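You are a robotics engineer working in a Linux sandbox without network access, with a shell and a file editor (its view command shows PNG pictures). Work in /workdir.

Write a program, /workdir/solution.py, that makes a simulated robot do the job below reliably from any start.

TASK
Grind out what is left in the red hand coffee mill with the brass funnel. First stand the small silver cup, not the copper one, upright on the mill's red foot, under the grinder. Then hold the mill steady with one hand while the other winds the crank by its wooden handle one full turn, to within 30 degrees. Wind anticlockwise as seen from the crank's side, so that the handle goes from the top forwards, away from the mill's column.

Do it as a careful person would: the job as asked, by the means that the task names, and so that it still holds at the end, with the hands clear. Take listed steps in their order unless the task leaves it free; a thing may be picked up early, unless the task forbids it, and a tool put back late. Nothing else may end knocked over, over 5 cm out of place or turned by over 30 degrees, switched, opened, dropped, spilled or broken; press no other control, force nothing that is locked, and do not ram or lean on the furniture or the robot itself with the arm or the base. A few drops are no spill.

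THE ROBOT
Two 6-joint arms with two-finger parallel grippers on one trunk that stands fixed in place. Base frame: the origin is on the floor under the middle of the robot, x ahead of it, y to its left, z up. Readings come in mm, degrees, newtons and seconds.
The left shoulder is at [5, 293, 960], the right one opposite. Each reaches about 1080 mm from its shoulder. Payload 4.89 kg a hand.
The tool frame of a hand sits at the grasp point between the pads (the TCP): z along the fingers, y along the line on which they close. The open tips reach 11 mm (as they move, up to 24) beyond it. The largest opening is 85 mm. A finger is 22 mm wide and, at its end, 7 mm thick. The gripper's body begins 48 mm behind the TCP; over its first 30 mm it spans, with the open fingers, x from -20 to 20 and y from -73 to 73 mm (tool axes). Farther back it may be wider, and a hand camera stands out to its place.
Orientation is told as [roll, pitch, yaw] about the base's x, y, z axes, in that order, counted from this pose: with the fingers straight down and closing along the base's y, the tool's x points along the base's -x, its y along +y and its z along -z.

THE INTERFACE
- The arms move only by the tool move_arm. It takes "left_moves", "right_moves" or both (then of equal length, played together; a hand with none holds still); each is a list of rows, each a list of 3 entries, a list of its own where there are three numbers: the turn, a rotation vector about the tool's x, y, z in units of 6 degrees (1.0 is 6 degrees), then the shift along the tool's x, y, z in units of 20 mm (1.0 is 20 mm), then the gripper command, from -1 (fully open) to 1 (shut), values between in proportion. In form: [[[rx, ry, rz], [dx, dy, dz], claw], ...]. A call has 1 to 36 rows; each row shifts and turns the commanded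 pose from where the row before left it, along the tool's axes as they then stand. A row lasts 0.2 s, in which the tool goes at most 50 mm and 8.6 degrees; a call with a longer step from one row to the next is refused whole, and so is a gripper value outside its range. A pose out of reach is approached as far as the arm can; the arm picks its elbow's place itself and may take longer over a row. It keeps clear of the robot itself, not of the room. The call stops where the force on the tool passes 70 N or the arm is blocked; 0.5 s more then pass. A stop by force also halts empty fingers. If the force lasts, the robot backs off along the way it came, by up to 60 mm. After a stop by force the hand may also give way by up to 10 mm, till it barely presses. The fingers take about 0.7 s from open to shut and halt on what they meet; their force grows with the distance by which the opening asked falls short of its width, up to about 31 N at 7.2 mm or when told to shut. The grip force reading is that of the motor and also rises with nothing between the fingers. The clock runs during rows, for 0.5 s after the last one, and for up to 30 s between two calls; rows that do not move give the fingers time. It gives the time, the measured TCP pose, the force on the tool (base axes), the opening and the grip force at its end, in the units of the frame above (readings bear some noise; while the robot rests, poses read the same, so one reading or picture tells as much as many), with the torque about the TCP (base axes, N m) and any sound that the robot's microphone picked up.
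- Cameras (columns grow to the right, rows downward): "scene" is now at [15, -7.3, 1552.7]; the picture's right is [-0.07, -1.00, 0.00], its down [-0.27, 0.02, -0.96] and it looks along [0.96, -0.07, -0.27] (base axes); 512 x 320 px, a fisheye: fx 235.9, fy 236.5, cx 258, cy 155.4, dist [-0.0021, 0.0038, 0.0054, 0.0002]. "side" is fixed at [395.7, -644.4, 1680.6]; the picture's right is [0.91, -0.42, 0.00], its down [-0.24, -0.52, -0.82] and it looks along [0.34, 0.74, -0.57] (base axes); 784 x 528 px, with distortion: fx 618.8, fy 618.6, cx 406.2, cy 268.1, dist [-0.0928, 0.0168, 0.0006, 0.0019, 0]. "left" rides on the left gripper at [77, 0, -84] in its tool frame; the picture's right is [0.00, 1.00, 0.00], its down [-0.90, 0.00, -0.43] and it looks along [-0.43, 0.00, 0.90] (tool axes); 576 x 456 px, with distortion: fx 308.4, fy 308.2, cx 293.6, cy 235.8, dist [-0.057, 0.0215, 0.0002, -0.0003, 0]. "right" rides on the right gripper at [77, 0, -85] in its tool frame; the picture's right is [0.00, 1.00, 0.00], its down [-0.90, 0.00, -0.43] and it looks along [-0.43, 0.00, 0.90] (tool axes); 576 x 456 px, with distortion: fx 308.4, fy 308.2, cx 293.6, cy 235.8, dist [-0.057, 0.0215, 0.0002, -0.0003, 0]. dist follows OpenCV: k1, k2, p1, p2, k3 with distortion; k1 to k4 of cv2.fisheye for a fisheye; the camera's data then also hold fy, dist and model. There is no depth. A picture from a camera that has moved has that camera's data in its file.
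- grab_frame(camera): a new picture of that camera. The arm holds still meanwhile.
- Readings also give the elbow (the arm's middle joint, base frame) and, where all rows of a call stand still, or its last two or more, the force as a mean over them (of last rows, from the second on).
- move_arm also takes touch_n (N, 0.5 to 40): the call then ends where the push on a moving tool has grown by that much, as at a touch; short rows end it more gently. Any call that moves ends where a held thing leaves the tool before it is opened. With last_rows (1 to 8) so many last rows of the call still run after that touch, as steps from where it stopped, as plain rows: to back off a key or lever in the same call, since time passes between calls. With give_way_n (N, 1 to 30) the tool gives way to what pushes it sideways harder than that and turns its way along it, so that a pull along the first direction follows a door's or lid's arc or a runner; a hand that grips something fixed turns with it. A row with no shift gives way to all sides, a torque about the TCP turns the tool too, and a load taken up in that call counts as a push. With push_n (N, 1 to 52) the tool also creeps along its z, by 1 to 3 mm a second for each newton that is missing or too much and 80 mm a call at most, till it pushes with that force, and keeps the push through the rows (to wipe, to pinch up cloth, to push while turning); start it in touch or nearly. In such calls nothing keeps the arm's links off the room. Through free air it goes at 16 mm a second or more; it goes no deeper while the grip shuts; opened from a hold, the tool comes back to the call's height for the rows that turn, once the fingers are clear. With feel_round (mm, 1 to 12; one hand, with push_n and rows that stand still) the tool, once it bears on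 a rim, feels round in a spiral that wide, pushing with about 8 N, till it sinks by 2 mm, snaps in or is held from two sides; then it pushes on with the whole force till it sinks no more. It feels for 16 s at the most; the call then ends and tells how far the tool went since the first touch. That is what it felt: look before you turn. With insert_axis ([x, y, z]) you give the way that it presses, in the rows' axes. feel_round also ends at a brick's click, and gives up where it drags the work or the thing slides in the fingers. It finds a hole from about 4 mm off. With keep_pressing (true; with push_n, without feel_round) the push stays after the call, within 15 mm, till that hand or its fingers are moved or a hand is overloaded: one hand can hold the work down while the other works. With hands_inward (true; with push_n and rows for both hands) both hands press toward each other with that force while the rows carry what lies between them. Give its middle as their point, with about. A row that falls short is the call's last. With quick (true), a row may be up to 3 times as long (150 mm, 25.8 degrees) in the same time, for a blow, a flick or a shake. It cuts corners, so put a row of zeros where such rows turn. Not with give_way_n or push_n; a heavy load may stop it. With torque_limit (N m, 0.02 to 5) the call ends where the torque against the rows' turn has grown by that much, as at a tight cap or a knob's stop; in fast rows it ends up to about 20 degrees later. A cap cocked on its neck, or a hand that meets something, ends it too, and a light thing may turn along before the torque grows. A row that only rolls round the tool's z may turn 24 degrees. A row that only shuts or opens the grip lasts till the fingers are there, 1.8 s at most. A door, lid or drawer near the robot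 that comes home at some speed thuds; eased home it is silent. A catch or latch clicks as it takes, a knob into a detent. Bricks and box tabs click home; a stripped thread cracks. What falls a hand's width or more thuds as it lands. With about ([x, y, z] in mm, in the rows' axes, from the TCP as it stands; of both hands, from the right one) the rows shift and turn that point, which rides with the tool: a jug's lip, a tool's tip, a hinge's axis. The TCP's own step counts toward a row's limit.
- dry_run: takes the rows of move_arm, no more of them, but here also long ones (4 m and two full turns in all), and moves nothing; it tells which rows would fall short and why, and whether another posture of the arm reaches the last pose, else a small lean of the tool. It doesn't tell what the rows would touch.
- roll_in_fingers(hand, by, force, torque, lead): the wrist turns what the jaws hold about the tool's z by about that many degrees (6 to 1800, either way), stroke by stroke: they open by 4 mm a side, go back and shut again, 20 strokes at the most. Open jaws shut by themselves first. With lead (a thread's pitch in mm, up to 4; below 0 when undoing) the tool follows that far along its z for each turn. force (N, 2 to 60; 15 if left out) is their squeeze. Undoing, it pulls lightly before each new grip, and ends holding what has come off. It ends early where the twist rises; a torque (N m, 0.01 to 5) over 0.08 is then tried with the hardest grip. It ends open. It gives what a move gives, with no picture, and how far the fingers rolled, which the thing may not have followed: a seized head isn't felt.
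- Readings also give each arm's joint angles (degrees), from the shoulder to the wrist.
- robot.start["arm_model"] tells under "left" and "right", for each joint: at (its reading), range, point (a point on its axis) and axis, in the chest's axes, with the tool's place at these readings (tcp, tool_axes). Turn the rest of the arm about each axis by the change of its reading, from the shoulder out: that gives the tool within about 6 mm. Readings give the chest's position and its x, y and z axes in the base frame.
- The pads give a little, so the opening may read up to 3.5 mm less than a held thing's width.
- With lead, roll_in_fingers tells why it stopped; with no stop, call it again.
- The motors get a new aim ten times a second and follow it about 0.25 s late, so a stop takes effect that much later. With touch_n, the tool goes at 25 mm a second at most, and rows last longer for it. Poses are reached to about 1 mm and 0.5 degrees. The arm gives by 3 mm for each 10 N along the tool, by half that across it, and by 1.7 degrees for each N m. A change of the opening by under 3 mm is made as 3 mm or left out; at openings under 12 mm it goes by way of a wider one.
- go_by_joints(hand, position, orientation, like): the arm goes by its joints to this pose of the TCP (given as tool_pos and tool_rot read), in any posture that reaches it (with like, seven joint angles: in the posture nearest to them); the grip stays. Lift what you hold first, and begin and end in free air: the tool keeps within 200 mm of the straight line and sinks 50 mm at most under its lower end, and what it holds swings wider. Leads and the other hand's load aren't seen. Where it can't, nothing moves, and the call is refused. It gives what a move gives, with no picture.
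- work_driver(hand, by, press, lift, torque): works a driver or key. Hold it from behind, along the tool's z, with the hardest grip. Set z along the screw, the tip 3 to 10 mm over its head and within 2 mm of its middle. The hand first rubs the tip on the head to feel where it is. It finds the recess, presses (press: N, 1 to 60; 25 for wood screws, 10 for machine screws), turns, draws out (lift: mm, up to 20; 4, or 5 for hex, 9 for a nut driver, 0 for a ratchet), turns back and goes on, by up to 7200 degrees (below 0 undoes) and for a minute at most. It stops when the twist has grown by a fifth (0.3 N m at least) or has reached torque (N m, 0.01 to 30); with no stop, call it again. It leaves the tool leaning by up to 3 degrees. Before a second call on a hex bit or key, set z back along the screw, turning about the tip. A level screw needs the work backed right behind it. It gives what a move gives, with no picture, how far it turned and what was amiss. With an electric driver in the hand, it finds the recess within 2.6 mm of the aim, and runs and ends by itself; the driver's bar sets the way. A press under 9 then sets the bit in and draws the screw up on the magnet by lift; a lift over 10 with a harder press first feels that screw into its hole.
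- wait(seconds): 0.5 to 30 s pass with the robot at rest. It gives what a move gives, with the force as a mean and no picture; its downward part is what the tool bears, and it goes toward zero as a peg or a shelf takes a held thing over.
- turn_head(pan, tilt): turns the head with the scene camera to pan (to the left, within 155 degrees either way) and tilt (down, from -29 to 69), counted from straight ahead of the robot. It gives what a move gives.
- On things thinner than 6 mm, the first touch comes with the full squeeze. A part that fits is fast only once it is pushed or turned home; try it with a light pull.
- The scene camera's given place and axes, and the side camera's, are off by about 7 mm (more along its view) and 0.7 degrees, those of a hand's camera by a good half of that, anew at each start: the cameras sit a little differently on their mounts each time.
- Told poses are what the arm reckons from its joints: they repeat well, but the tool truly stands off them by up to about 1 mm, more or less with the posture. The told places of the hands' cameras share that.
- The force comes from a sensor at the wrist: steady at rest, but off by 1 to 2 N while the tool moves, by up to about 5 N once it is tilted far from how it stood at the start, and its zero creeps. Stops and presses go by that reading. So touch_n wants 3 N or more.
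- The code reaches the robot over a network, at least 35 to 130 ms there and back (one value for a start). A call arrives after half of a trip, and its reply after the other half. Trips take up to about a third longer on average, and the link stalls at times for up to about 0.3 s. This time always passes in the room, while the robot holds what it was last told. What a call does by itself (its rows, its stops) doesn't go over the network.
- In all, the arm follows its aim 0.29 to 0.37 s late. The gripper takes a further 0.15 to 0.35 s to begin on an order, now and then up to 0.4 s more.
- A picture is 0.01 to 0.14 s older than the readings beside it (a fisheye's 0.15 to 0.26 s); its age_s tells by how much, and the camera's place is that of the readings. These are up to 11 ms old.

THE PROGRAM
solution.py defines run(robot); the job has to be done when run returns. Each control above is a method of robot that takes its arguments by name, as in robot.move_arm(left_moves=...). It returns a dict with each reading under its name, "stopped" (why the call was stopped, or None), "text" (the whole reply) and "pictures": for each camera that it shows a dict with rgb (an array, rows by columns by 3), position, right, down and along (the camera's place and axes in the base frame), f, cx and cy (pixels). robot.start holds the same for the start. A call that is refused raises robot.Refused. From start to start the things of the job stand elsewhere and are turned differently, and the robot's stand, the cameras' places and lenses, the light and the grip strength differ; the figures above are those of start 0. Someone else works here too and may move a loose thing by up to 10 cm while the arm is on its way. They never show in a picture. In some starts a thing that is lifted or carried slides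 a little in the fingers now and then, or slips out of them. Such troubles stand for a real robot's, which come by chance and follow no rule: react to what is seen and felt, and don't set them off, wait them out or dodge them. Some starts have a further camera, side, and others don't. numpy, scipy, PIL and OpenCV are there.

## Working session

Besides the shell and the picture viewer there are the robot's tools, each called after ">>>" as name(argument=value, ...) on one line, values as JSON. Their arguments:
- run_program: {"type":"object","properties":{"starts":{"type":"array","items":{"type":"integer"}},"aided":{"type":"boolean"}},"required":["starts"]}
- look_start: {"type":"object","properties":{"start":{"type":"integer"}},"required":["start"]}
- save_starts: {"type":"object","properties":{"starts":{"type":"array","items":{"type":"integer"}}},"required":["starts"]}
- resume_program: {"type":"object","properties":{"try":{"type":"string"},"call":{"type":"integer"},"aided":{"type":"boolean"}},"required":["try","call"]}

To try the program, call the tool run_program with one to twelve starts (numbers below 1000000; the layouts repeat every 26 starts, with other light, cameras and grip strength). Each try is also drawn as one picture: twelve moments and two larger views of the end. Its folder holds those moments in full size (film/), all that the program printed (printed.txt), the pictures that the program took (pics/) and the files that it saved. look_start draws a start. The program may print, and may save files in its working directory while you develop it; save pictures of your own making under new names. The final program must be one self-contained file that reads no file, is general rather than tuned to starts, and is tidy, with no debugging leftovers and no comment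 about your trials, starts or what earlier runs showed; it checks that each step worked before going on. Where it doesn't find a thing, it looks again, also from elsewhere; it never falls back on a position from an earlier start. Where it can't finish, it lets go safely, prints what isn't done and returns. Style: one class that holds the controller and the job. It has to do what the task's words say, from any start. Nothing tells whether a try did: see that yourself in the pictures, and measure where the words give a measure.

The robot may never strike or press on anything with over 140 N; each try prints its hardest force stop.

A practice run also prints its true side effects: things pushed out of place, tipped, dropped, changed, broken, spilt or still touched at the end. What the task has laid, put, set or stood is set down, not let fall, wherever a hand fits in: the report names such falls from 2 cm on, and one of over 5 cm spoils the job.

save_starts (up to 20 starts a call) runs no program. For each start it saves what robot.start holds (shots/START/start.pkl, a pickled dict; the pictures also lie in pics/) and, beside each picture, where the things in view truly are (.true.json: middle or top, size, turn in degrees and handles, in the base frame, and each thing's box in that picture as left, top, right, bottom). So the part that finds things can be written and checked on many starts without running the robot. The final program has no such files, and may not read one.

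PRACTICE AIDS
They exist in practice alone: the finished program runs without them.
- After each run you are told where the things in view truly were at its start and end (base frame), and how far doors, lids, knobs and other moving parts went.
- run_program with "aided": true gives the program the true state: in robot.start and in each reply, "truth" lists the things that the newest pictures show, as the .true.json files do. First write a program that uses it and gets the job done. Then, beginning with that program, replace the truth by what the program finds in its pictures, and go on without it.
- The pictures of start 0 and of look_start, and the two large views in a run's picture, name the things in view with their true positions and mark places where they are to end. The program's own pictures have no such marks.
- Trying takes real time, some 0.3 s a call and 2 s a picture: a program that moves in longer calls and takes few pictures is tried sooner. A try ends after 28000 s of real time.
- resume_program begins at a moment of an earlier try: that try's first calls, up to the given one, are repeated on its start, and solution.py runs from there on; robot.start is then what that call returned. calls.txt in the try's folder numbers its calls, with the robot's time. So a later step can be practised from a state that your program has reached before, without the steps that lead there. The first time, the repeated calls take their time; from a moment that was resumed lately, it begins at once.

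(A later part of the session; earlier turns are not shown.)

View /workdir/v/a.png

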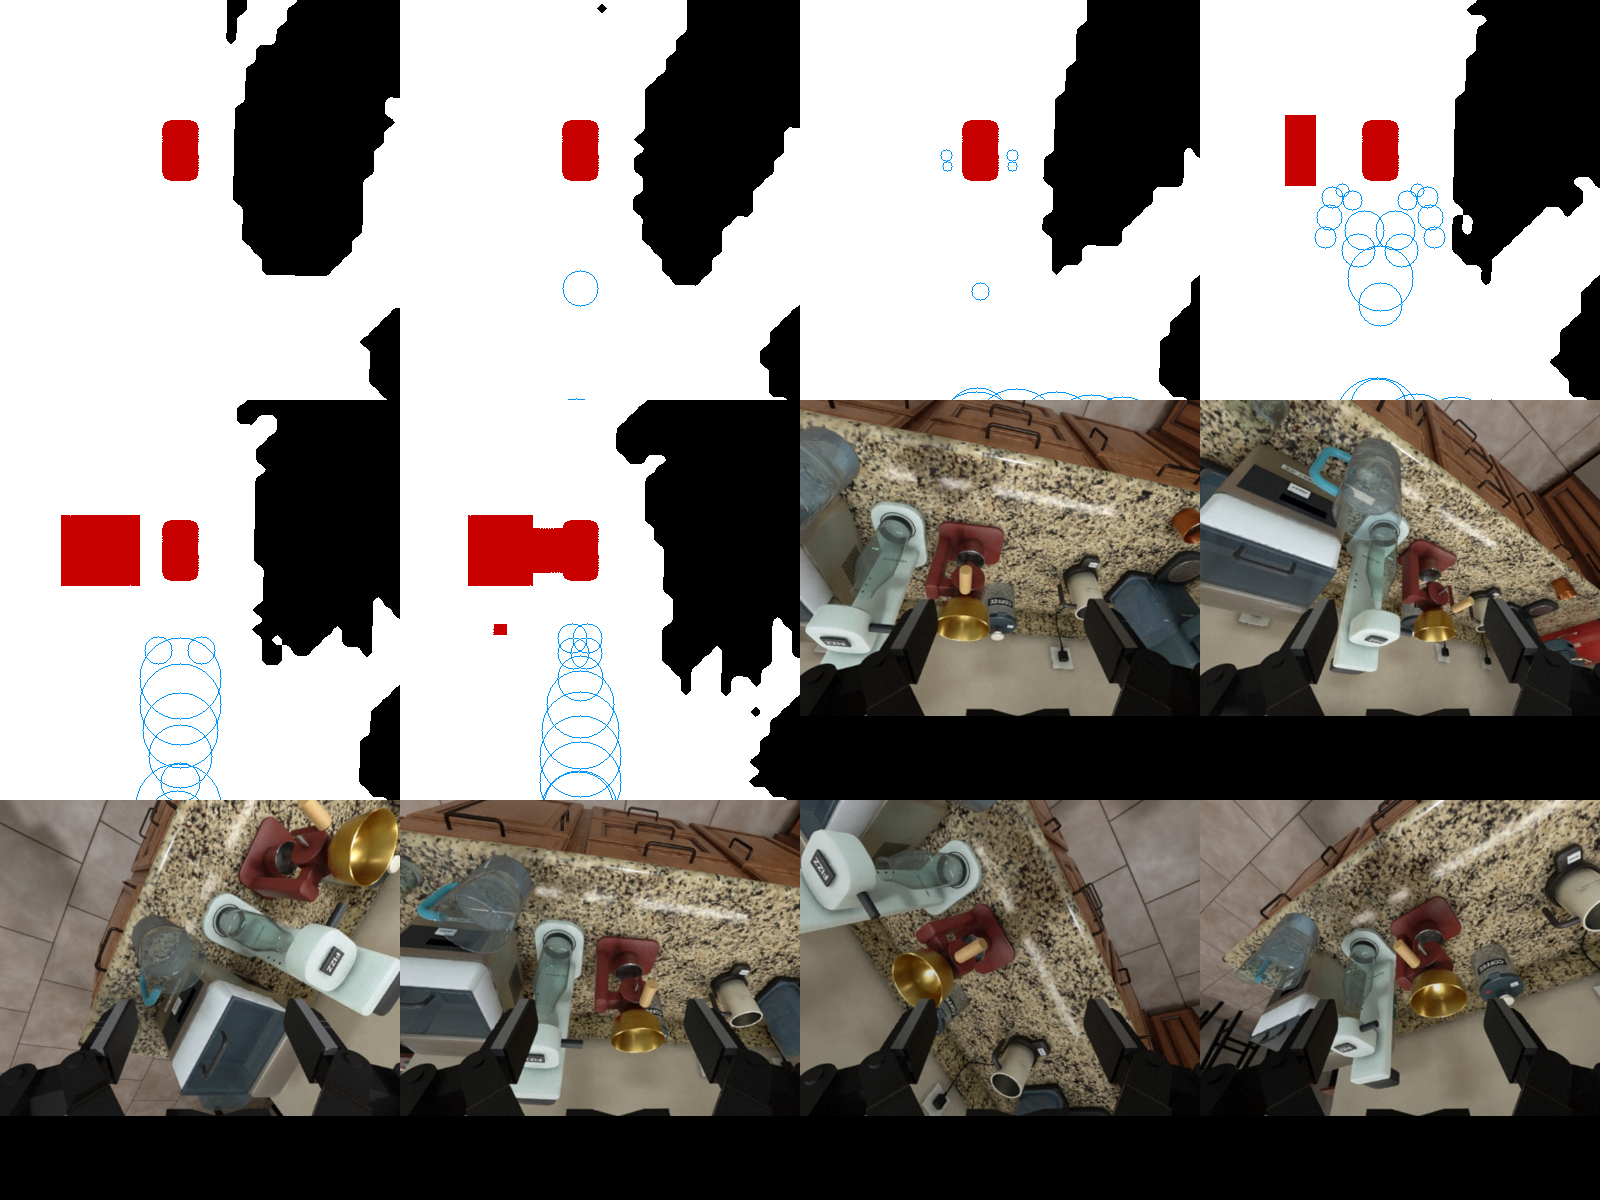

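```bash
cd /workdir && wc src/*.py dev/*.py && cat src/0_head.py src/1_sight.py
```

```text
   313   2314  15661 src/0_head.py
   260   1818  13953 src/1_sight.py
   101    653   4869 src/2_plan.py
   174   1033   8938 src/3_control.py
   166   1136   9874 src/4_see.py
   249   1819  15472 src/5_plans.py
   204   1022   9552 src/6_act.py
    36    219   1903 dev/d1.py
    53    354   3359 dev/d2.py
    15     96    701 dev/e1.py
    15    144    994 dev/e2.py
    25    142   1128 dev/e3.py
    44    368   2376 dev/e4.py
     9     29    332 dev/ed.py
    70    522   2908 dev/kin.py
    75    278   4524 dev/lib.py
     8     35    508 dev/t1.py
     9     54    632 dev/t10.py
     8     32    335 dev/t11.py
     3      7    195 dev/t12.py
     3      7    160 dev/t13.py
     6     18    267 dev/t14.py
     4     12    356 dev/t15.py
    16     41    864 dev/t16.py
     8     26    455 dev/t17.py
    17     49    758 dev/t18.py
    11     43    615 dev/t19.py
    23     52   1164 dev/t2.py
    12     57    813 dev/t20.py
     5     14    290 dev/t21.py
    16     53   1256 dev/t22.py
    18     68   1182 dev/t23.py
     9     32    505 dev/t24.py
    11     43    548 dev/t25.py
    14     28    689 dev/t26.py
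     9     23    538 dev/t27.py
    10     28    446 dev/t28.py
     8     18    378 dev/t29.py
     9     26    400 dev/t3.py
    11     30    534 dev/t4.py
    20     64   1109 dev/t5.py
    14     44    725 dev/t6.py
    24     57   1431 dev/t7.py
    10     23    414 dev/t8.py
    15     49    830 dev/t9.py
    13     34    807 dev/t_col.py
     6     10    396 dev/t_k2.py
    15     26    670 dev/t_kin.py
    39     94   2167 dev/vis.py
    56    384   3086 dev/xlib.py
  2269  13528 122067 total
"""Stand the silver cup under the coffee mill, steady the mill and wind its crank once round.

Lengths are in mm and angles in degrees (joint angles in radians).  The mill's own frame stands
on the worktop under the spout, with x along the crank's axle and y toward the column.
"""
import functools
import itertools

import cv2
import numpy as np
from scipy import ndimage, optimize, sparse, stats
from scipy.sparse import csgraph
from scipy.spatial.transform import Rotation

HANDS = ("left", "right")
OTHER = {"left": "right", "right": "left"}
UP = np.array([0.0, 0.0, 1.0])
ROUNDS, ROUNDS_TO_TIDY = 8, 2

# The left arm; the right one is its mirror image.
MIRROR = np.array([1.0, -1.0, 1.0])
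ARM_BASE = np.array([60.0, 420.0, 960.0])
UPPER_ARM, FOREARM, WRIST_ASIDE, WRIST, TOOL = 425.0, 392.0, 134.0, 100.0, 242.0
JOINT_LOW = np.radians([-120, -85, 14, -58, 18, -168])
JOINT_HIGH = np.radians([120, 100, 156, 262, 162, 168])
JOINT_REACH = np.array([700.0, 700.0, 500.0, 300.0, 250.0, 100.0])
PARKED = np.radians([-15, -25, 85, 70, 90, 0])
TOOL_DOWN = np.diag([-1.0, 1.0, -1.0])
OPEN = 85.0
LENS_PLACE, LENS_TILT = np.array([77.0, 0.0, -84.5]), 25.5

# The kitchen: a worktop of standard height with wall cupboards over its rear half.
WORKTOP, WORKTOP_DEPTH, EDGE_THICKNESS = 915.0, 635.0, 38.0
CUPBOARD_ABOVE, CUPBOARD_BEHIND, TALLEST = 520.0, 250.0, 430.0
CELL, MAP_FROM, MAP_TO = 10.0, np.array([-100.0, -650.0, 0.0]), np.array([650.0, 850.0, 560.0])

# Where the survey looks from: the hand, how far left of the mill, the aim (depth, left), the roll, high or low.
SURVEY = [("left", 600, (150, 380), 0, 0), ("left", 430, (170, 400), 70, 1), ("left", 300, (130, 200), 0, 0),
          ("left", 170, (170, 120), -70, 1), ("left", 20, (150, 80), 0, 0), ("right", -400, (150, -180), 0, 0),
          ("right", -230, (170, -200), 70, 1), ("right", -120, (130, -80), 0, 0), ("right", 0, (170, -40), -70, 1),
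          ("right", 150, (200, -20), 0, 1)]

# The mill and the cup, with heights counted from the worktop.
FOOT_TOP, AXLE, THROW, HANDLE_GRIP = 14.0, 157.0, 75.0, 127.0
CARRY, PUSH_OPENING, MOST_LEEWAY = 11.0, 34.0, 22.0
HANDLE_WIDTH, REGRIP, NOTCH, DRAW_BACK = 22.5, 56.0, 15.0, 65.0
COLUMN_Y, FUNNEL_TOP, FUNNEL_WALL = 80.0, 275.0, 55.0
MASS_Y, DRAG_WEIGHTS = 20.0, np.array([1, 1, 1.85])
CUP_RADIUS, CUP_BASE_RADIUS, CUP_HEIGHT, RIM_HEIGHT = 40.0, 34.5, 60.0, 61.0


def turn(axis, degrees):
    """Rotation matrices about the axis 'x', 'y' or 'z'."""
    angle = np.radians(np.asarray(degrees, float))
    vectors = angle.reshape(-1, 1) * np.eye(3)["xyz".index(axis)]
    return Rotation.from_rotvec(vectors).as_matrix().reshape(angle.shape + (3, 3))


def pointing(azimuth, pitch, roll=0.0):
    """Tool axes with the fingers along an azimuth and pitched down; unrolled, the camera is underneath."""
    return turn("z", azimuth) @ turn("y", np.subtract(pitch, 90.0)) @ TOOL_DOWN @ turn("z", roll)


def heading(azimuth):
    """Level unit vectors."""
    angle = np.radians(azimuth)
    return np.stack([np.cos(angle), np.sin(angle), 0 * angle], -1)


def bearing(vector):
    return np.degrees(np.arctan2(vector[..., 1], vector[..., 0]))


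def wrap(degrees):
    return (degrees + 180.0) % 360.0 - 180.0


def length(vectors):
    return np.sqrt((vectors * vectors).sum(-1))


def forward(hand, joints):
    """Link directions and points of an arm, and its tool pose, for any array of joint angles."""
    q1, q2, q3, q4, q5, q6 = (joints[..., i, None] for i in range(6))
    out = np.concatenate([np.cos(q1), -np.sin(q1), 0 * q1], -1)
    axle = np.concatenate([np.sin(q1), np.cos(q1), 0 * q1], -1)
    upper = np.sin(q2) * out + np.cos(q2) * UP
    fore = np.sin(q2 + q3) * out + np.cos(q2 + q3) * UP
    dip = q2 + q3 - q4
    link = np.cos(dip) * out - np.sin(dip) * UP
    below = -np.sin(dip) * out - np.cos(dip) * UP
    tool_z = np.sin(q5) * below - np.cos(q5) * axle
    tool_x = -np.cos(q6) * link - np.sin(q6) * (np.sin(q5) * axle + np.cos(q5) * below)
    elbow = ARM_BASE + UPPER_ARM * upper
    wrist = elbow + FOREARM * fore
    centre = wrist - WRIST_ASIDE * axle + WRIST * link
    arm = dict(base=ARM_BASE + 0 * out, axle=axle, upper=upper, fore=fore, link=link, elbow=elbow, wrist=wrist,
               centre=centre, place=centre + TOOL * tool_z, x=tool_x, z=tool_z)
    if hand == "right":
        arm = {name: value * MIRROR for name, value in arm.items()}
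    arm["axes"] = np.stack([arm["x"], np.cross(arm["z"], arm["x"]), arm["z"]], -1)
    return arm


def inverse(hand, place, axes):
    """Joint angles for any array of tool poses; the elbow is straight where a pose is out of reach."""
    mirror = MIRROR if hand == "right" else 1.0
    place, tool_x, tool_z = np.broadcast_arrays(place * mirror, axes[..., 0] * mirror, axes[..., 2] * mirror)
    centre = place - TOOL * tool_z - ARM_BASE
    radius = np.maximum(length(centre[..., :2]), WRIST_ASIDE)
    q1 = -np.arctan2(centre[..., 1], centre[..., 0]) - np.arcsin(WRIST_ASIDE / radius)
    out = np.stack([np.cos(q1), -np.sin(q1), 0 * q1], -1)
    axle = np.stack([np.sin(q1), np.cos(q1), 0 * q1], -1)
    q5 = np.arccos(np.clip(-(tool_z * axle).sum(-1), -1, 1))
    dip = np.arctan2(-(tool_z * out).sum(-1), -tool_z[..., 2])
    link = np.cos(dip)[..., None] * out - np.sin(dip)[..., None] * UP
    q6 = np.arctan2(-(tool_x * np.cross(link, tool_z)).sum(-1), -(tool_x * link).sum(-1))
    wrist = centre - WRIST * link
    ahead, above = (wrist * out).sum(-1), wrist[..., 2]
    bend = (ahead ** 2 + above ** 2 - UPPER_ARM ** 2 - FOREARM ** 2) / (2 * UPPER_ARM * FOREARM)
    q3 = np.arccos(np.clip(bend, -1, 1))
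    q2 = np.arctan2(ahead, above) - np.arctan2(FOREARM * np.sin(q3), UPPER_ARM + FOREARM * np.cos(q3))
    q4 = (q2 + q3 - dip + 1.35) % (2 * np.pi) - 1.35
    return np.stack([q1, q2, q3, q4, q5, q6], -1)


def tip_advance(width):
    """How much farther the fingertips reach at this opening than when fully open."""
    return np.sqrt(57.2 ** 2 - (width / 2 - 4.9) ** 2) - 43.1


def gripper_balls(width):
    """Balls (x, y, z, radius) that cover the gripper in its tool frame: twelve pads' and two fingers' first."""
    half, ahead, shut = width / 2, tip_advance(width), 1 - width / OPEN
    balls = [(x, side * (half + 6), z + ahead, 7) for side in (1, -1) for x in (-5, 5) for z in (5, -7, -19)]
    balls += [(0, side * (half + 10), ahead - 35, 13) for side in (1, -1)]
    for side in (1, -1):
        knuckle = np.array([0, side * (half + 20), ahead - 43, 14])
        driver = np.array([0, side * (58 - 10 * shut), 23 * shut - 84, 14])
        balls += [knuckle, (knuckle + driver) / 2, driver]
        balls += [(x, side * (half - 2 + 8 * shut), ahead - 49, 11) for x in (-9, 9)]
        balls += [(0, side * 15, -69, 21), (0, side * 22, -90, 22)]
        balls += [(-42, side * 7, z, 17) for z in (-94, -110)]
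    balls += [(80, 0, -99, 19), (52, 0, -113, 10)]
    balls += [(0, 0, -z, 42) for z in (120, 148, 176, 204, 232, 260)]
    return np.array(balls, float)


def arm_balls(hand, joints, width):
    """Centres and radii of balls that cover a whole arm: the gripper's 40 first, then back to the base."""
    arm, gripper = forward(hand, joints), gripper_balls(width)
    axle = arm["axle"]
    links = [(arm["centre"] - s * arm["link"], 44) for s in (40, 78, 114)]
    links += [(arm["wrist"] - s * axle, 44) for s in (95, 55, 20, -12)]
    links += [(arm["elbow"] - 7 * axle + s * arm["fore"], 44) for s in np.linspace(350, 60, 7)]
    links += [(arm["elbow"] - s * axle, 62) for s in (20, 85, 150)]
    links += [(arm["base"] - 138 * axle + s * arm["upper"], 56) for s in np.linspace(365, 65, 6)]
    links += [(arm["base"] - s * axle, 65) for s in (150, 75, 0)] + [(arm["base"] - 90 * UP, 70)]
    on_tool = arm["place"][..., None, :] + gripper[:, :3] @ np.swapaxes(arm["axes"], -1, -2)
    centres = np.concatenate([on_tool, np.stack([centre for centre, _ in links], -2)], -2)
    return centres.astype(np.float32), np.array([*gripper[:, 3], *(r for _, r in links)], np.float32)


def ball_gap(centres, radii, others, other_radii):
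    """The smallest gap between two sets of balls."""
    squares = ((centres ** 2).sum(-1)[..., :, None] + (others ** 2).sum(-1)[..., None, :]
               - 2 * centres @ np.swapaxes(others, -1, -2))
    return (np.sqrt(np.maximum(squares, 0)) - radii[:, None] - other_radii).min((-1, -2))


def outside(*excesses):
    """Signed distance from a solid, given how far a point exceeds each of its bounds."""
    beyond = np.sqrt(sum(np.maximum(excess, 0) ** 2 for excess in excesses))
    return beyond + np.minimum(np.maximum.reduce(excesses), 0)


def from_segment(u, v, start, end):
    """Distance of the points (u, v) from a segment in their plane."""
    du, dv = end[0] - start[0], end[1] - start[1]
    share = np.clip(((u - start[0]) * du + (v - start[1]) * dv) / (du * du + dv * dv), 0, 1)
    return np.hypot(u - start[0] - share * du, v - start[1] - share * dv)


def mill_distance(points, crank, handle=True):
    """Distance from the mill of points in its frame; crank is an angle, or None for its whole sweep."""
    x, y, z = points[..., 0], points[..., 1], points[..., 2]
    round_spout, round_axle = np.hypot(x, y), np.hypot(y, z - AXLE)
    parts = [outside(outside(abs(x) - 50, abs(y - 7.5) - 67.5) - 25, z - FOOT_TOP),
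             outside(outside(abs(x) - 22, abs(y - COLUMN_Y) - 10) - 8, z - 189),
             outside(abs(x) - 22, abs(y - 50) - 20, abs(z - 169) - 16),
             outside(round_axle - 40, abs(x) - 35),
             outside(round_axle - 7, abs(x - 60) - 26),
             outside(round_spout - 16, abs(z - 155) - 49),
             from_segment(round_spout, z, (18, 194), (FUNNEL_WALL, 235)) - 4,
             from_segment(round_spout, z, (FUNNEL_WALL, 235), (FUNNEL_WALL, FUNNEL_TOP - 4)) - 5]
    if crank is None:
        parts.append(outside(round_axle - THROW - 12, abs(x - 110) - 37))
    else:
        crank = np.asarray(crank)[..., None] if np.ndim(crank) else crank
        tip = (-THROW * np.sin(np.radians(crank)), AXLE + THROW * np.cos(np.radians(crank)))
        parts.append(outside(from_segment(y, z, (0, AXLE), tip) - 7, abs(x - 79) - 6))
        if handle:
            parts.append(outside(np.hypot(y - tip[0], z - tip[1]) - 12, abs(x - 115) - 32))
    return np.minimum.reduce(parts)


def ring(radius, count=20):
    angle = np.linspace(0, 2 * np.pi, count, endpoint=False)
    return radius * np.stack([np.cos(angle), np.sin(angle)], -1)


def upright(outlines):
    """Corner points of a convex solid from level outlines, given as (points, height)."""
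    return np.vstack([np.column_stack([points, np.full(len(points), height)]) for points, height in outlines])


def rounded_box(half_x, y_from, y_to, z_from, z_to, corner):
    arc = ring(corner, 16)
    middle, half = np.array([0, (y_from + y_to) / 2]), np.array([half_x, (y_to - y_from) / 2]) - corner
    outline = np.vstack([middle + half * sign + arc[(arc * sign >= -1e-9).all(1)]
                         for sign in np.array([(1, 1), (1, -1), (-1, 1), (-1, -1)])])
    return upright([(outline, z_from), (outline, z_to)])


def along_axle(radius, x_from, x_to, z=AXLE):
    return upright([(ring(radius), x_from), (ring(radius), x_to)])[:, [2, 0, 1]] + [0, 0, z]


# Convex pieces of the things as the cameras see them.
RED_BODY = [rounded_box(75, -85, 100, 0, FOOT_TOP, 25), rounded_box(30, 62, 98, FOOT_TOP, 187, 9),
            rounded_box(20, 30, 70, 155, 183, 2), along_axle(39, -35, 35), upright([(ring(15), 107), (ring(15), 130)])]
FUNNEL = upright([(ring(22), 195), (ring(57, 32), 235), (ring(60, 32), FUNNEL_TOP)])
SHAFT = along_axle(5, 35, 75)
CRANK_ARM = rounded_box(5, -6, 6, AXLE - 3, AXLE + THROW + 3, 3) + [78, 0, 0]
HANDLE = along_axle(11.3, 83, 146, AXLE + THROW)
MILL_MARKS = np.vstack([upright([(ring(48, 8), 245), (ring(52, 8), 270)]),
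                        rounded_box(66, -76, 91, FOOT_TOP, FOOT_TOP, 20)[:20:2],
                        [(x, 88, z) for x in (-20, 20) for z in (50, 90, 130, 175)]])
MILL_BOUNDS = np.vstack([RED_BODY[0][20::2], [(x, y, FOOT_TOP) for x in (-75, 75) for y in (-15, 30)],
                         [(0, -85, FOOT_TOP), (0, 100, FOOT_TOP), (0, 100, 180)], FUNNEL[-32::4]])
SPHERE = upright([(ring(np.cos(angle), 10), np.sin(angle)) for angle in np.linspace(-1.3, 1.3, 5)])
CUP = upright([(ring(CUP_BASE_RADIUS, 32), 0), (ring(CUP_RADIUS, 32), CUP_HEIGHT)])


def project(view, points):
    """Pixels of points in a picture; points that the camera cannot see land far outside it."""
    offset = points - view["position"]
    x, y, z = offset @ view["right"], offset @ view["down"], offset @ view["along"]
    k = view["dist"]
    if view["model"] == "fisheye":
        radius = np.hypot(x, y) + 1e-9
        angle = np.arctan2(radius, z)
        square = angle ** 2
        scale = angle * (1 + square * (k[0] + square * (k[1] + square * (k[2] + square * k[3])))) / radius
        u, v = x * scale, y * scale
    else:
        z = np.maximum(z, 1e-2 * np.hypot(x, y) + 1e-6)
        x, y = x / z, y / z
        square = np.minimum(x * x + y * y, 2.5)
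        scale = 1 + square * (k[0] + square * (k[1] + square * k[4]))
        u = x * scale + 2 * k[2] * x * y + k[3] * (square + 2 * x * x)
        v = y * scale + 2 * k[3] * x * y + k[2] * (square + 2 * y * y)
    return np.stack([view["cx"] + view["f"] * u, view["cy"] + view["fy"] * v], -1)
< truncated lines 316-347 >
...m) the convex solids cover."""
    left, top, right, bottom = box or (0, 0, *view["rgb"].shape[1::-1])
    image = np.zeros(((bottom - top) * fine, (right - left) * fine), np.uint8)
    for solid in solids:
        pixels = (np.clip(project(view, solid), -3000, 3000) - (left, top) + 0.5) * fine - 0.5
        cv2.fillConvexPoly(image, cv2.convexHull(np.round(pixels * 16).astype(np.int32)), 255, shift=4)
    return cv2.resize(image, (right - left, bottom - top), interpolation=cv2.INTER_AREA).astype(np.float32) / 255


def placed(points, pose):
    """Points of the mill's frame in the base frame, for any array of poses (x, y, yaw)."""
    x_axis, y_axis = heading(pose[..., 2]), heading(pose[..., 2] + 90)
    return pose * [1, 1, 0] + points[..., :1] * x_axis + points[..., 1:2] * y_axis + (points[..., 2:] + WORKTOP) * UP


def cranked(points, angle):
    """Points of the crank when it is wound by an angle."""
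    return (points - AXLE * UP) @ turn("x", angle).T + AXLE * UP



def hues(view, sigma=0.8):
    """How red against green and how green against blue each pixel is, whatever its brightness."""
    logs = np.log(blur(view["rgb"], sigma) + 5)
    return logs[..., :2] - logs[..., 1:]


def paints(view):
    """How much each pixel looks like the mill's red and like its brass."""
    warm, yellow = np.moveaxis(hues(view), -1, 0)
    return ramp(warm - 1.2 * np.maximum(yellow, 0), 0.12, 0.32), ramp(yellow - 1.2 * np.maximum(warm, 0), 0.2, 0.4)


def level_grid(xs, ys):
    return np.stack([*np.meshgrid(xs, ys, indexing="ij"), np.full((len(xs), len(ys)), WORKTOP)], -1)


def spot_mill(view):
    """Where a picture shows a brass funnel over a red drum over a red foot, or None."""
    red, brass = paints(view)
    spots = level_grid(np.arange(-200, 1400, 10.0), np.arange(-1400, 1400, 10.0))

    def cover(paint, radius, height):
        offsets = upright([(ring(radius, 8), height)])
        return sample(paint, project(view, spots[:, :, None] + offsets)).mean(-1)

    score = (cover(brass, 30, 255) * cover(red, 15, AXLE - 10) * cover(red, 58, FOOT_TOP)
             * (1 - cover(red, 150, FOOT_TOP)))
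    score = blur(score, 1.0)
    best = np.unravel_index(score.argmax(), score.shape)
    return spots[best] if score[best] > 0.12 else None


def spot_edge(view, mill):
    """The worktop's front edge near the mill: the bearing into the worktop, and the edge's distance along it."""
    hue = hues(view, 1.2)
    stone = np.median(sample(hue, project(view, mill + upright([(ring(r, 24), 0) for r in (130, 160)]))), 0)
    alike = np.exp(-((hue - stone) ** 2).sum(-1) / 0.15 ** 2).astype(np.float32)
    sideways, depths = np.arange(-450, 451, 15.0), np.arange(-560, 40, 4.0)
    found = []
    for inward in bearing(mill) + np.arange(-75, 76.0):
        points = mill - EDGE_THICKNESS * UP + depths[:, None, None] * heading(inward)
        share = sample(alike, project(view, points + sideways[:, None] * heading(inward + 90)), 0.5).mean(1)
        step = np.convolve(share, np.repeat([1, -1], 8) / 8, "valid")
        found.append((step.max(), inward, mill @ heading(inward) + depths[step.argmax() + 8] - 2))
    step, inward, distance = max(found)
    return (inward, distance) if step > 0.3 else None


def speckles(view, plane):
    """The fine pattern that a picture shows at the points of a plane, and where it shows them."""
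    pixels = project(view, plane)
    grey = np.sqrt(sample(view["rgb"], pixels).mean(-1))
    return blur(grey, 0.8) - blur(grey, 5), sample(view["seen"], pixels) > 0.99


def peak(values):
    """Where a grid of values is highest, to a fraction of a cell; None if that is on its border."""
    i, j = np.unravel_index(values.argmax(), values.shape)
    if not (0 < i < values.shape[0] - 1 and 0 < j < values.shape[1] - 1):
        return None
    lines = values[i - 1:i + 2, j], values[i, j - 1:j + 2]
    return np.array([i, j]) + [(a - c) / (2 * (a - 2 * b + c) - 1e-9) for a, b, c in lines]


def mounting_errors(views, plane, reach, half=13):
    """Each camera's error on its mount, from how the worktop's pattern differs in place between pictures."""
    patterns = [speckles(view, plane) for view in views]
    whole = [ndimage.minimum_filter(seen, 2 * half + 1) for _, seen in patterns]
    cell = np.array([plane[1, 0] - plane[0, 0], plane[0, 1] - plane[0, 0]])
    border = half + reach
    pairs, points = [], []
    for i, j in itertools.product(*(range(border, size - border, 2 * half) for size in plane.shape[:2])):
        for a, b in itertools.combinations([n for n, seen in enumerate(whole) if seen[i, j]], 2):
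            match = cv2.matchTemplate(patterns[b][0][i - border:i + border + 1, j - border:j + border + 1],
                                      patterns[a][0][i - half:i + half + 1, j - half:j + half + 1], cv2.TM_CCOEFF_NORMED)
            found = peak(match) if match.max() > 0.7 else None
            if found is not None:
                pairs.append((a, b))
                points.append((plane[i, j], plane[i, j] + (found - reach) @ cell))
    if len(pairs) < 40:
        return None
    pairs, cameras = np.array(pairs), sorted({view["camera"] for view in views})

    def frames(some):
        return (np.array([view["position"] for view in some])[pairs],
                np.array([[view["right"], view["down"], view["along"]] for view in some])[pairs])

    lenses, axes = frames(views)
    rays = np.einsum("npij,npj->npi", axes, np.array(points) - lenses)

    def misfits(errors):
        lenses, axes = frames([remounted(v, errors.reshape(-1, 6)[cameras.index(v["camera"])]) for v in views])
        sights = np.einsum("npij,npi->npj", axes, rays)
        hits = lenses + sights * ((WORKTOP - lenses[..., 2]) / sights[..., 2])[..., None]
        gaps = (hits[:, 0] - hits[:, 1])[:, :2]
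        gaps = gaps / (1 + (length(gaps) / 2)[:, None] ** 2) ** 0.3
        return np.concatenate([gaps.ravel() / 3, errors / np.tile(np.repeat([4, 0.45], 3), len(cameras))])

    errors = optimize.least_squares(misfits, np.zeros(6 * len(cameras)), diff_step=None, x_scale="jac").x
    return dict(zip(cameras, errors.reshape(-1, 6)))


def outline(view, solids, covers=()):
    """Points on the visible outline of some convex solids, and its outward direction there in the picture."""
    points, normals = [], []
    for solid in solids:
        pixels = np.clip(project(view, solid), -2000, 2000)
        hull = cv2.convexHull(pixels.astype(np.float32), returnPoints=False)[:, 0]
        hull = np.append(hull, hull[0])
        sides = np.diff(pixels[hull], axis=0)
        passed = np.concatenate([[0], np.cumsum(length(sides) + 1e-9)])
        marks = np.arange(0, passed[-1], 3.0)
        points.append(np.stack([np.interp(marks, passed, column) for column in solid[hull].T], -1))
        side = sides[np.searchsorted(passed, marks, "right") - 1]
        normals.append(side[:, ::-1] * [1, -1] / (length(side)[:, None] + 1e-9))
    points, normals = np.vstack(points), np.vstack(normals)
    pixels = project(view, points)
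    clear = cv2.erode(view["seen"] * (1 - silhouette(view, covers)), np.ones((7, 7)), borderValue=0)
    keep = (sample(clear, pixels) > 0.9) & (sample(silhouette(view, solids), pixels + 2.5 * normals) < 0.1)
    return points[keep], normals[keep]


def profiles(image, pixels, normals, reach):
    """An image's values on short lines across an outline, and the offsets at which they lie."""
    offsets = np.arange(-reach, reach + 0.1, 0.5)
    return sample(image, pixels[:, None] + offsets[:, None] * normals[:, None]), offsets


def search_mill(views, near, reach):
    """The pose within reach of a place at which most of the mill falls on its colours in all pictures."""
    offsets = np.arange(-reach, reach + 1, 12.0)
    poses = np.stack(np.meshgrid(near[0] + offsets, near[1] + offsets, np.arange(0, 360.0, 10)), -1).reshape(-1, 3)
    points = placed(MILL_MARKS, poses[:, None])
    score = 0
    for view in views:
        red, brass = paints(view)
        pixels = project(view, points)
        funnel = MILL_MARKS[:, 2] > 200
        for paint, marks in ((brass, funnel), (np.maximum(red, brass), ~funnel)):
            paint = blur(paint * view["seen"] + 0.6 * (1 - view["seen"]), 2)
            score = score + sample(paint, pixels[:, marks], 0.6).sum(-1)
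    return poses[score.argmax()]


def fit_mill(views, pose, crank, cup=None):
    """The mill's pose with its outlines drawn onto the edges of its colours, and the share of them that fit."""
    colours = [paints(view) for view in views]
    pose = np.array(pose, float)
    for reach in (10, 6, 4, 3):
        funnel = placed(FUNNEL, pose)
        covers = [placed(cranked(part, crank), pose) for part in (HANDLE, CRANK_ARM, SHAFT)]
        covers += [] if cup is None else [CUP + cup]
        slopes, gaps, found = [], [], []
        for view, (red, brass) in zip(views, colours):
            for kind, paint, solids, hiding in ((0, red, [placed(part, pose) for part in RED_BODY], [funnel, *covers]),
                                                (1, brass, [funnel], covers)):
                points, normals = outline(view, solids, hiding)
                if len(points) == 0:
                    continue
                pixels = project(view, points)
                values, offsets = profiles(paint, pixels, normals, reach + 1.5)
                fall = values[:, :-6] - values[:, 6:]
                weights = np.maximum(fall - 0.8 * fall.max(1, keepdims=True), 0) + 1e-9
                gaps.append(weights @ offsets[3:-3] / weights.sum(1))
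                found.append(fall.max(1) > 0.4)
                swing = np.radians(1) * np.cross(UP, points - [pose[0], pose[1], 0])
                moves = [((project(view, points + shift) - pixels) * normals).sum(1) for shift in (*np.eye(3)[:2], swing)]
                slopes.append(np.column_stack([*moves, np.tile(np.eye(2)[kind], (len(points), 1))]))
        if sum(map(np.sum, found)) < 30:
            return pose, 0.0
        slopes, gaps, found = map(np.concatenate, (slopes, gaps, found))
        change = np.zeros(5)
        for _ in range(8):
            weighted = slopes.T * found / (1 + ((gaps - slopes @ change) / (reach / 4)) ** 2)
            change = np.linalg.solve(weighted @ slopes + np.diag([0.02, 0.02, 0.1, 5, 5]), weighted @ gaps)
        pose += change[:3]
    return pose, np.mean(found & (abs(gaps - slopes @ change) < 1.5))


def rim_scores(views, plane, stone):
    """How like the middle of the silver cup's rim each point of a plane of 2 mm cells is: edges round a grey inside."""
    u, v = np.meshgrid(*[np.arange(-44, 45, 2.0)] * 2, indexing="ij")
    radius, angle = np.hypot(u, v), np.arctan2(v, u)
    hoop = np.exp(-((radius - CUP_RADIUS + 0.5) / 2) ** 2)
    hoop, disc = hoop / hoop.sum(), (radius < 33) / (radius < 33).sum()
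    edges = greys = sights = 0
    for view in views:
        pixels = project(view, plane)
        seen = sample(view["seen"], pixels)
        down, across = np.gradient(blur(np.sqrt(sample(view["rgb"].astype(np.float32), pixels)), 0.7), axis=(0, 1))
        strength = seen / ((down ** 2 + across ** 2).sum(-1) + 0.06)
        edge = (cv2.filter2D((down ** 2 - across ** 2).sum(-1) * strength, -1, hoop * np.cos(2 * angle))
                + cv2.filter2D((2 * down * across).sum(-1) * strength, -1, hoop * np.sin(2 * angle)))
        warm, yellow = np.moveaxis(sample(hues(view), pixels) - stone[view["camera"]], -1, 0)
        grey = ramp(-yellow, 0, 0.1) * ramp(-warm, -0.2, -0.1) * seen
        sight = cv2.filter2D(seen, -1, hoop)
        edges, sights = edges + edge, sights + sight
        greys = greys + cv2.filter2D(grey, -1, disc) * np.maximum(edge, 0)
    return np.minimum(edges, 1.5 * greys) / (sights + 0.5)


def best_point(plane, scores):
    """The point of a plane with the highest score."""
    cell = peak(np.pad(scores, 1, constant_values=-1)) - 1
    return plane[0, 0] + cell @ [plane[1, 0] - plane[0, 0], plane[0, 1] - plane[0, 0]]


def find_crank(views, pose, stone, near):
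    """The crank's angle, within half a turn of a guess, at which the pictures show even, pale wood; or None."""
    angles = near + np.arange(-180, 180, 2.0)
    lines = np.array([[(x, y, AXLE + THROW + z) for x in range(92, 141, 4)] for y, z in ring(6, 6)])
    points = np.array([placed(cranked(lines, angle), pose) for angle in angles])
    score = 0
    for view in views:
        pixels = project(view, points)
        warm, yellow = np.moveaxis(sample(hues(view), pixels).mean(-2) - stone[view["camera"]], -1, 0)
        spread = np.log(sample(view["rgb"], pixels).mean(-1) + 5).std(-1)
        wood = ramp(yellow, -0.03, 0.08) * ramp(-yellow, -0.45, -0.3) * ramp(-warm, -0.32, -0.22)
        score = score + (wood * ramp(-spread, -0.12, -0.05) * sample(view["seen"], pixels).min(-1)).mean(-1)
    score = ndimage.gaussian_filter1d(score, 2, mode="wrap")
    best = angles[score.argmax()]
    return best if score.max() > 1.5 * score[abs(wrap(angles - best)) > 25].max() + 0.3 else None


def bare_worktop(views, plane, stone):
    """For each picture, where on a plane of 2 mm cells it shows the worktop, with the pattern that another one shows."""
    curves = []
    for view in views:
        pattern, seen = speckles(view, plane)
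        bends = np.stack([ndimage.gaussian_filter(pattern, 1.7, order) for order in ((2, 0), (0, 2))], -1)
        floor = 0.5 * np.sqrt(blur(bends ** 2, 4))[seen].mean(0)
        curves.append(seen[..., None] * bends / np.sqrt(blur(bends ** 2, 2) + floor ** 2))
    bare = []
    for view, curve in zip(views, curves):
        agreement = np.max([blur(curve * other, 4).min(-1) for other in curves if other is not curve], 0)
        warm, yellow = np.moveaxis(blur(sample(hues(view), project(view, plane)), 3) - stone[view["camera"]], -1, 0)
        found = (agreement > 0.4) & (abs(warm - 0.06) < 0.12) & (abs(yellow - 0.03) < 0.14)
        labels, _ = ndimage.label(grow(~grow(~found, 3), 3))
        found = (np.bincount(labels.ravel()) > 900)[labels] & (labels > 0)
        glare = grow(sample(view["rgb"], project(view, plane)).min(-1) > 210, 4)
        bare.append(~grow(~grow(found, 6), 6) | glare & ~grow(~grow(found, 14), 14))
    return bare


def halved(view):
    """A view at half its size, for fitting outlines from very near."""
    images = {name: cv2.resize(view[name], None, fx=0.5, fy=0.5, interpolation=cv2.INTER_AREA) for name in ("rgb", "seen")}
    return dict(view, **images, f=view["f"] / 2, fy=view["fy"] / 2, cx=view["cx"] / 2 - 0.25, cy=view["cy"] / 2 - 0.25)


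def without(view, solids):
    """A view in which known solids are masked like the robot's own arms."""
    return dict(view, seen=view["seen"] * ~grow(silhouette(view, solids) > 0, 3))


def mill_solids(pose, crank, foot=True):
    parts = [*RED_BODY[0 if foot else 1:], FUNNEL, SHAFT, cranked(CRANK_ARM, crank), cranked(HANDLE, crank)]
    return [placed(part, pose) for part in parts]
```

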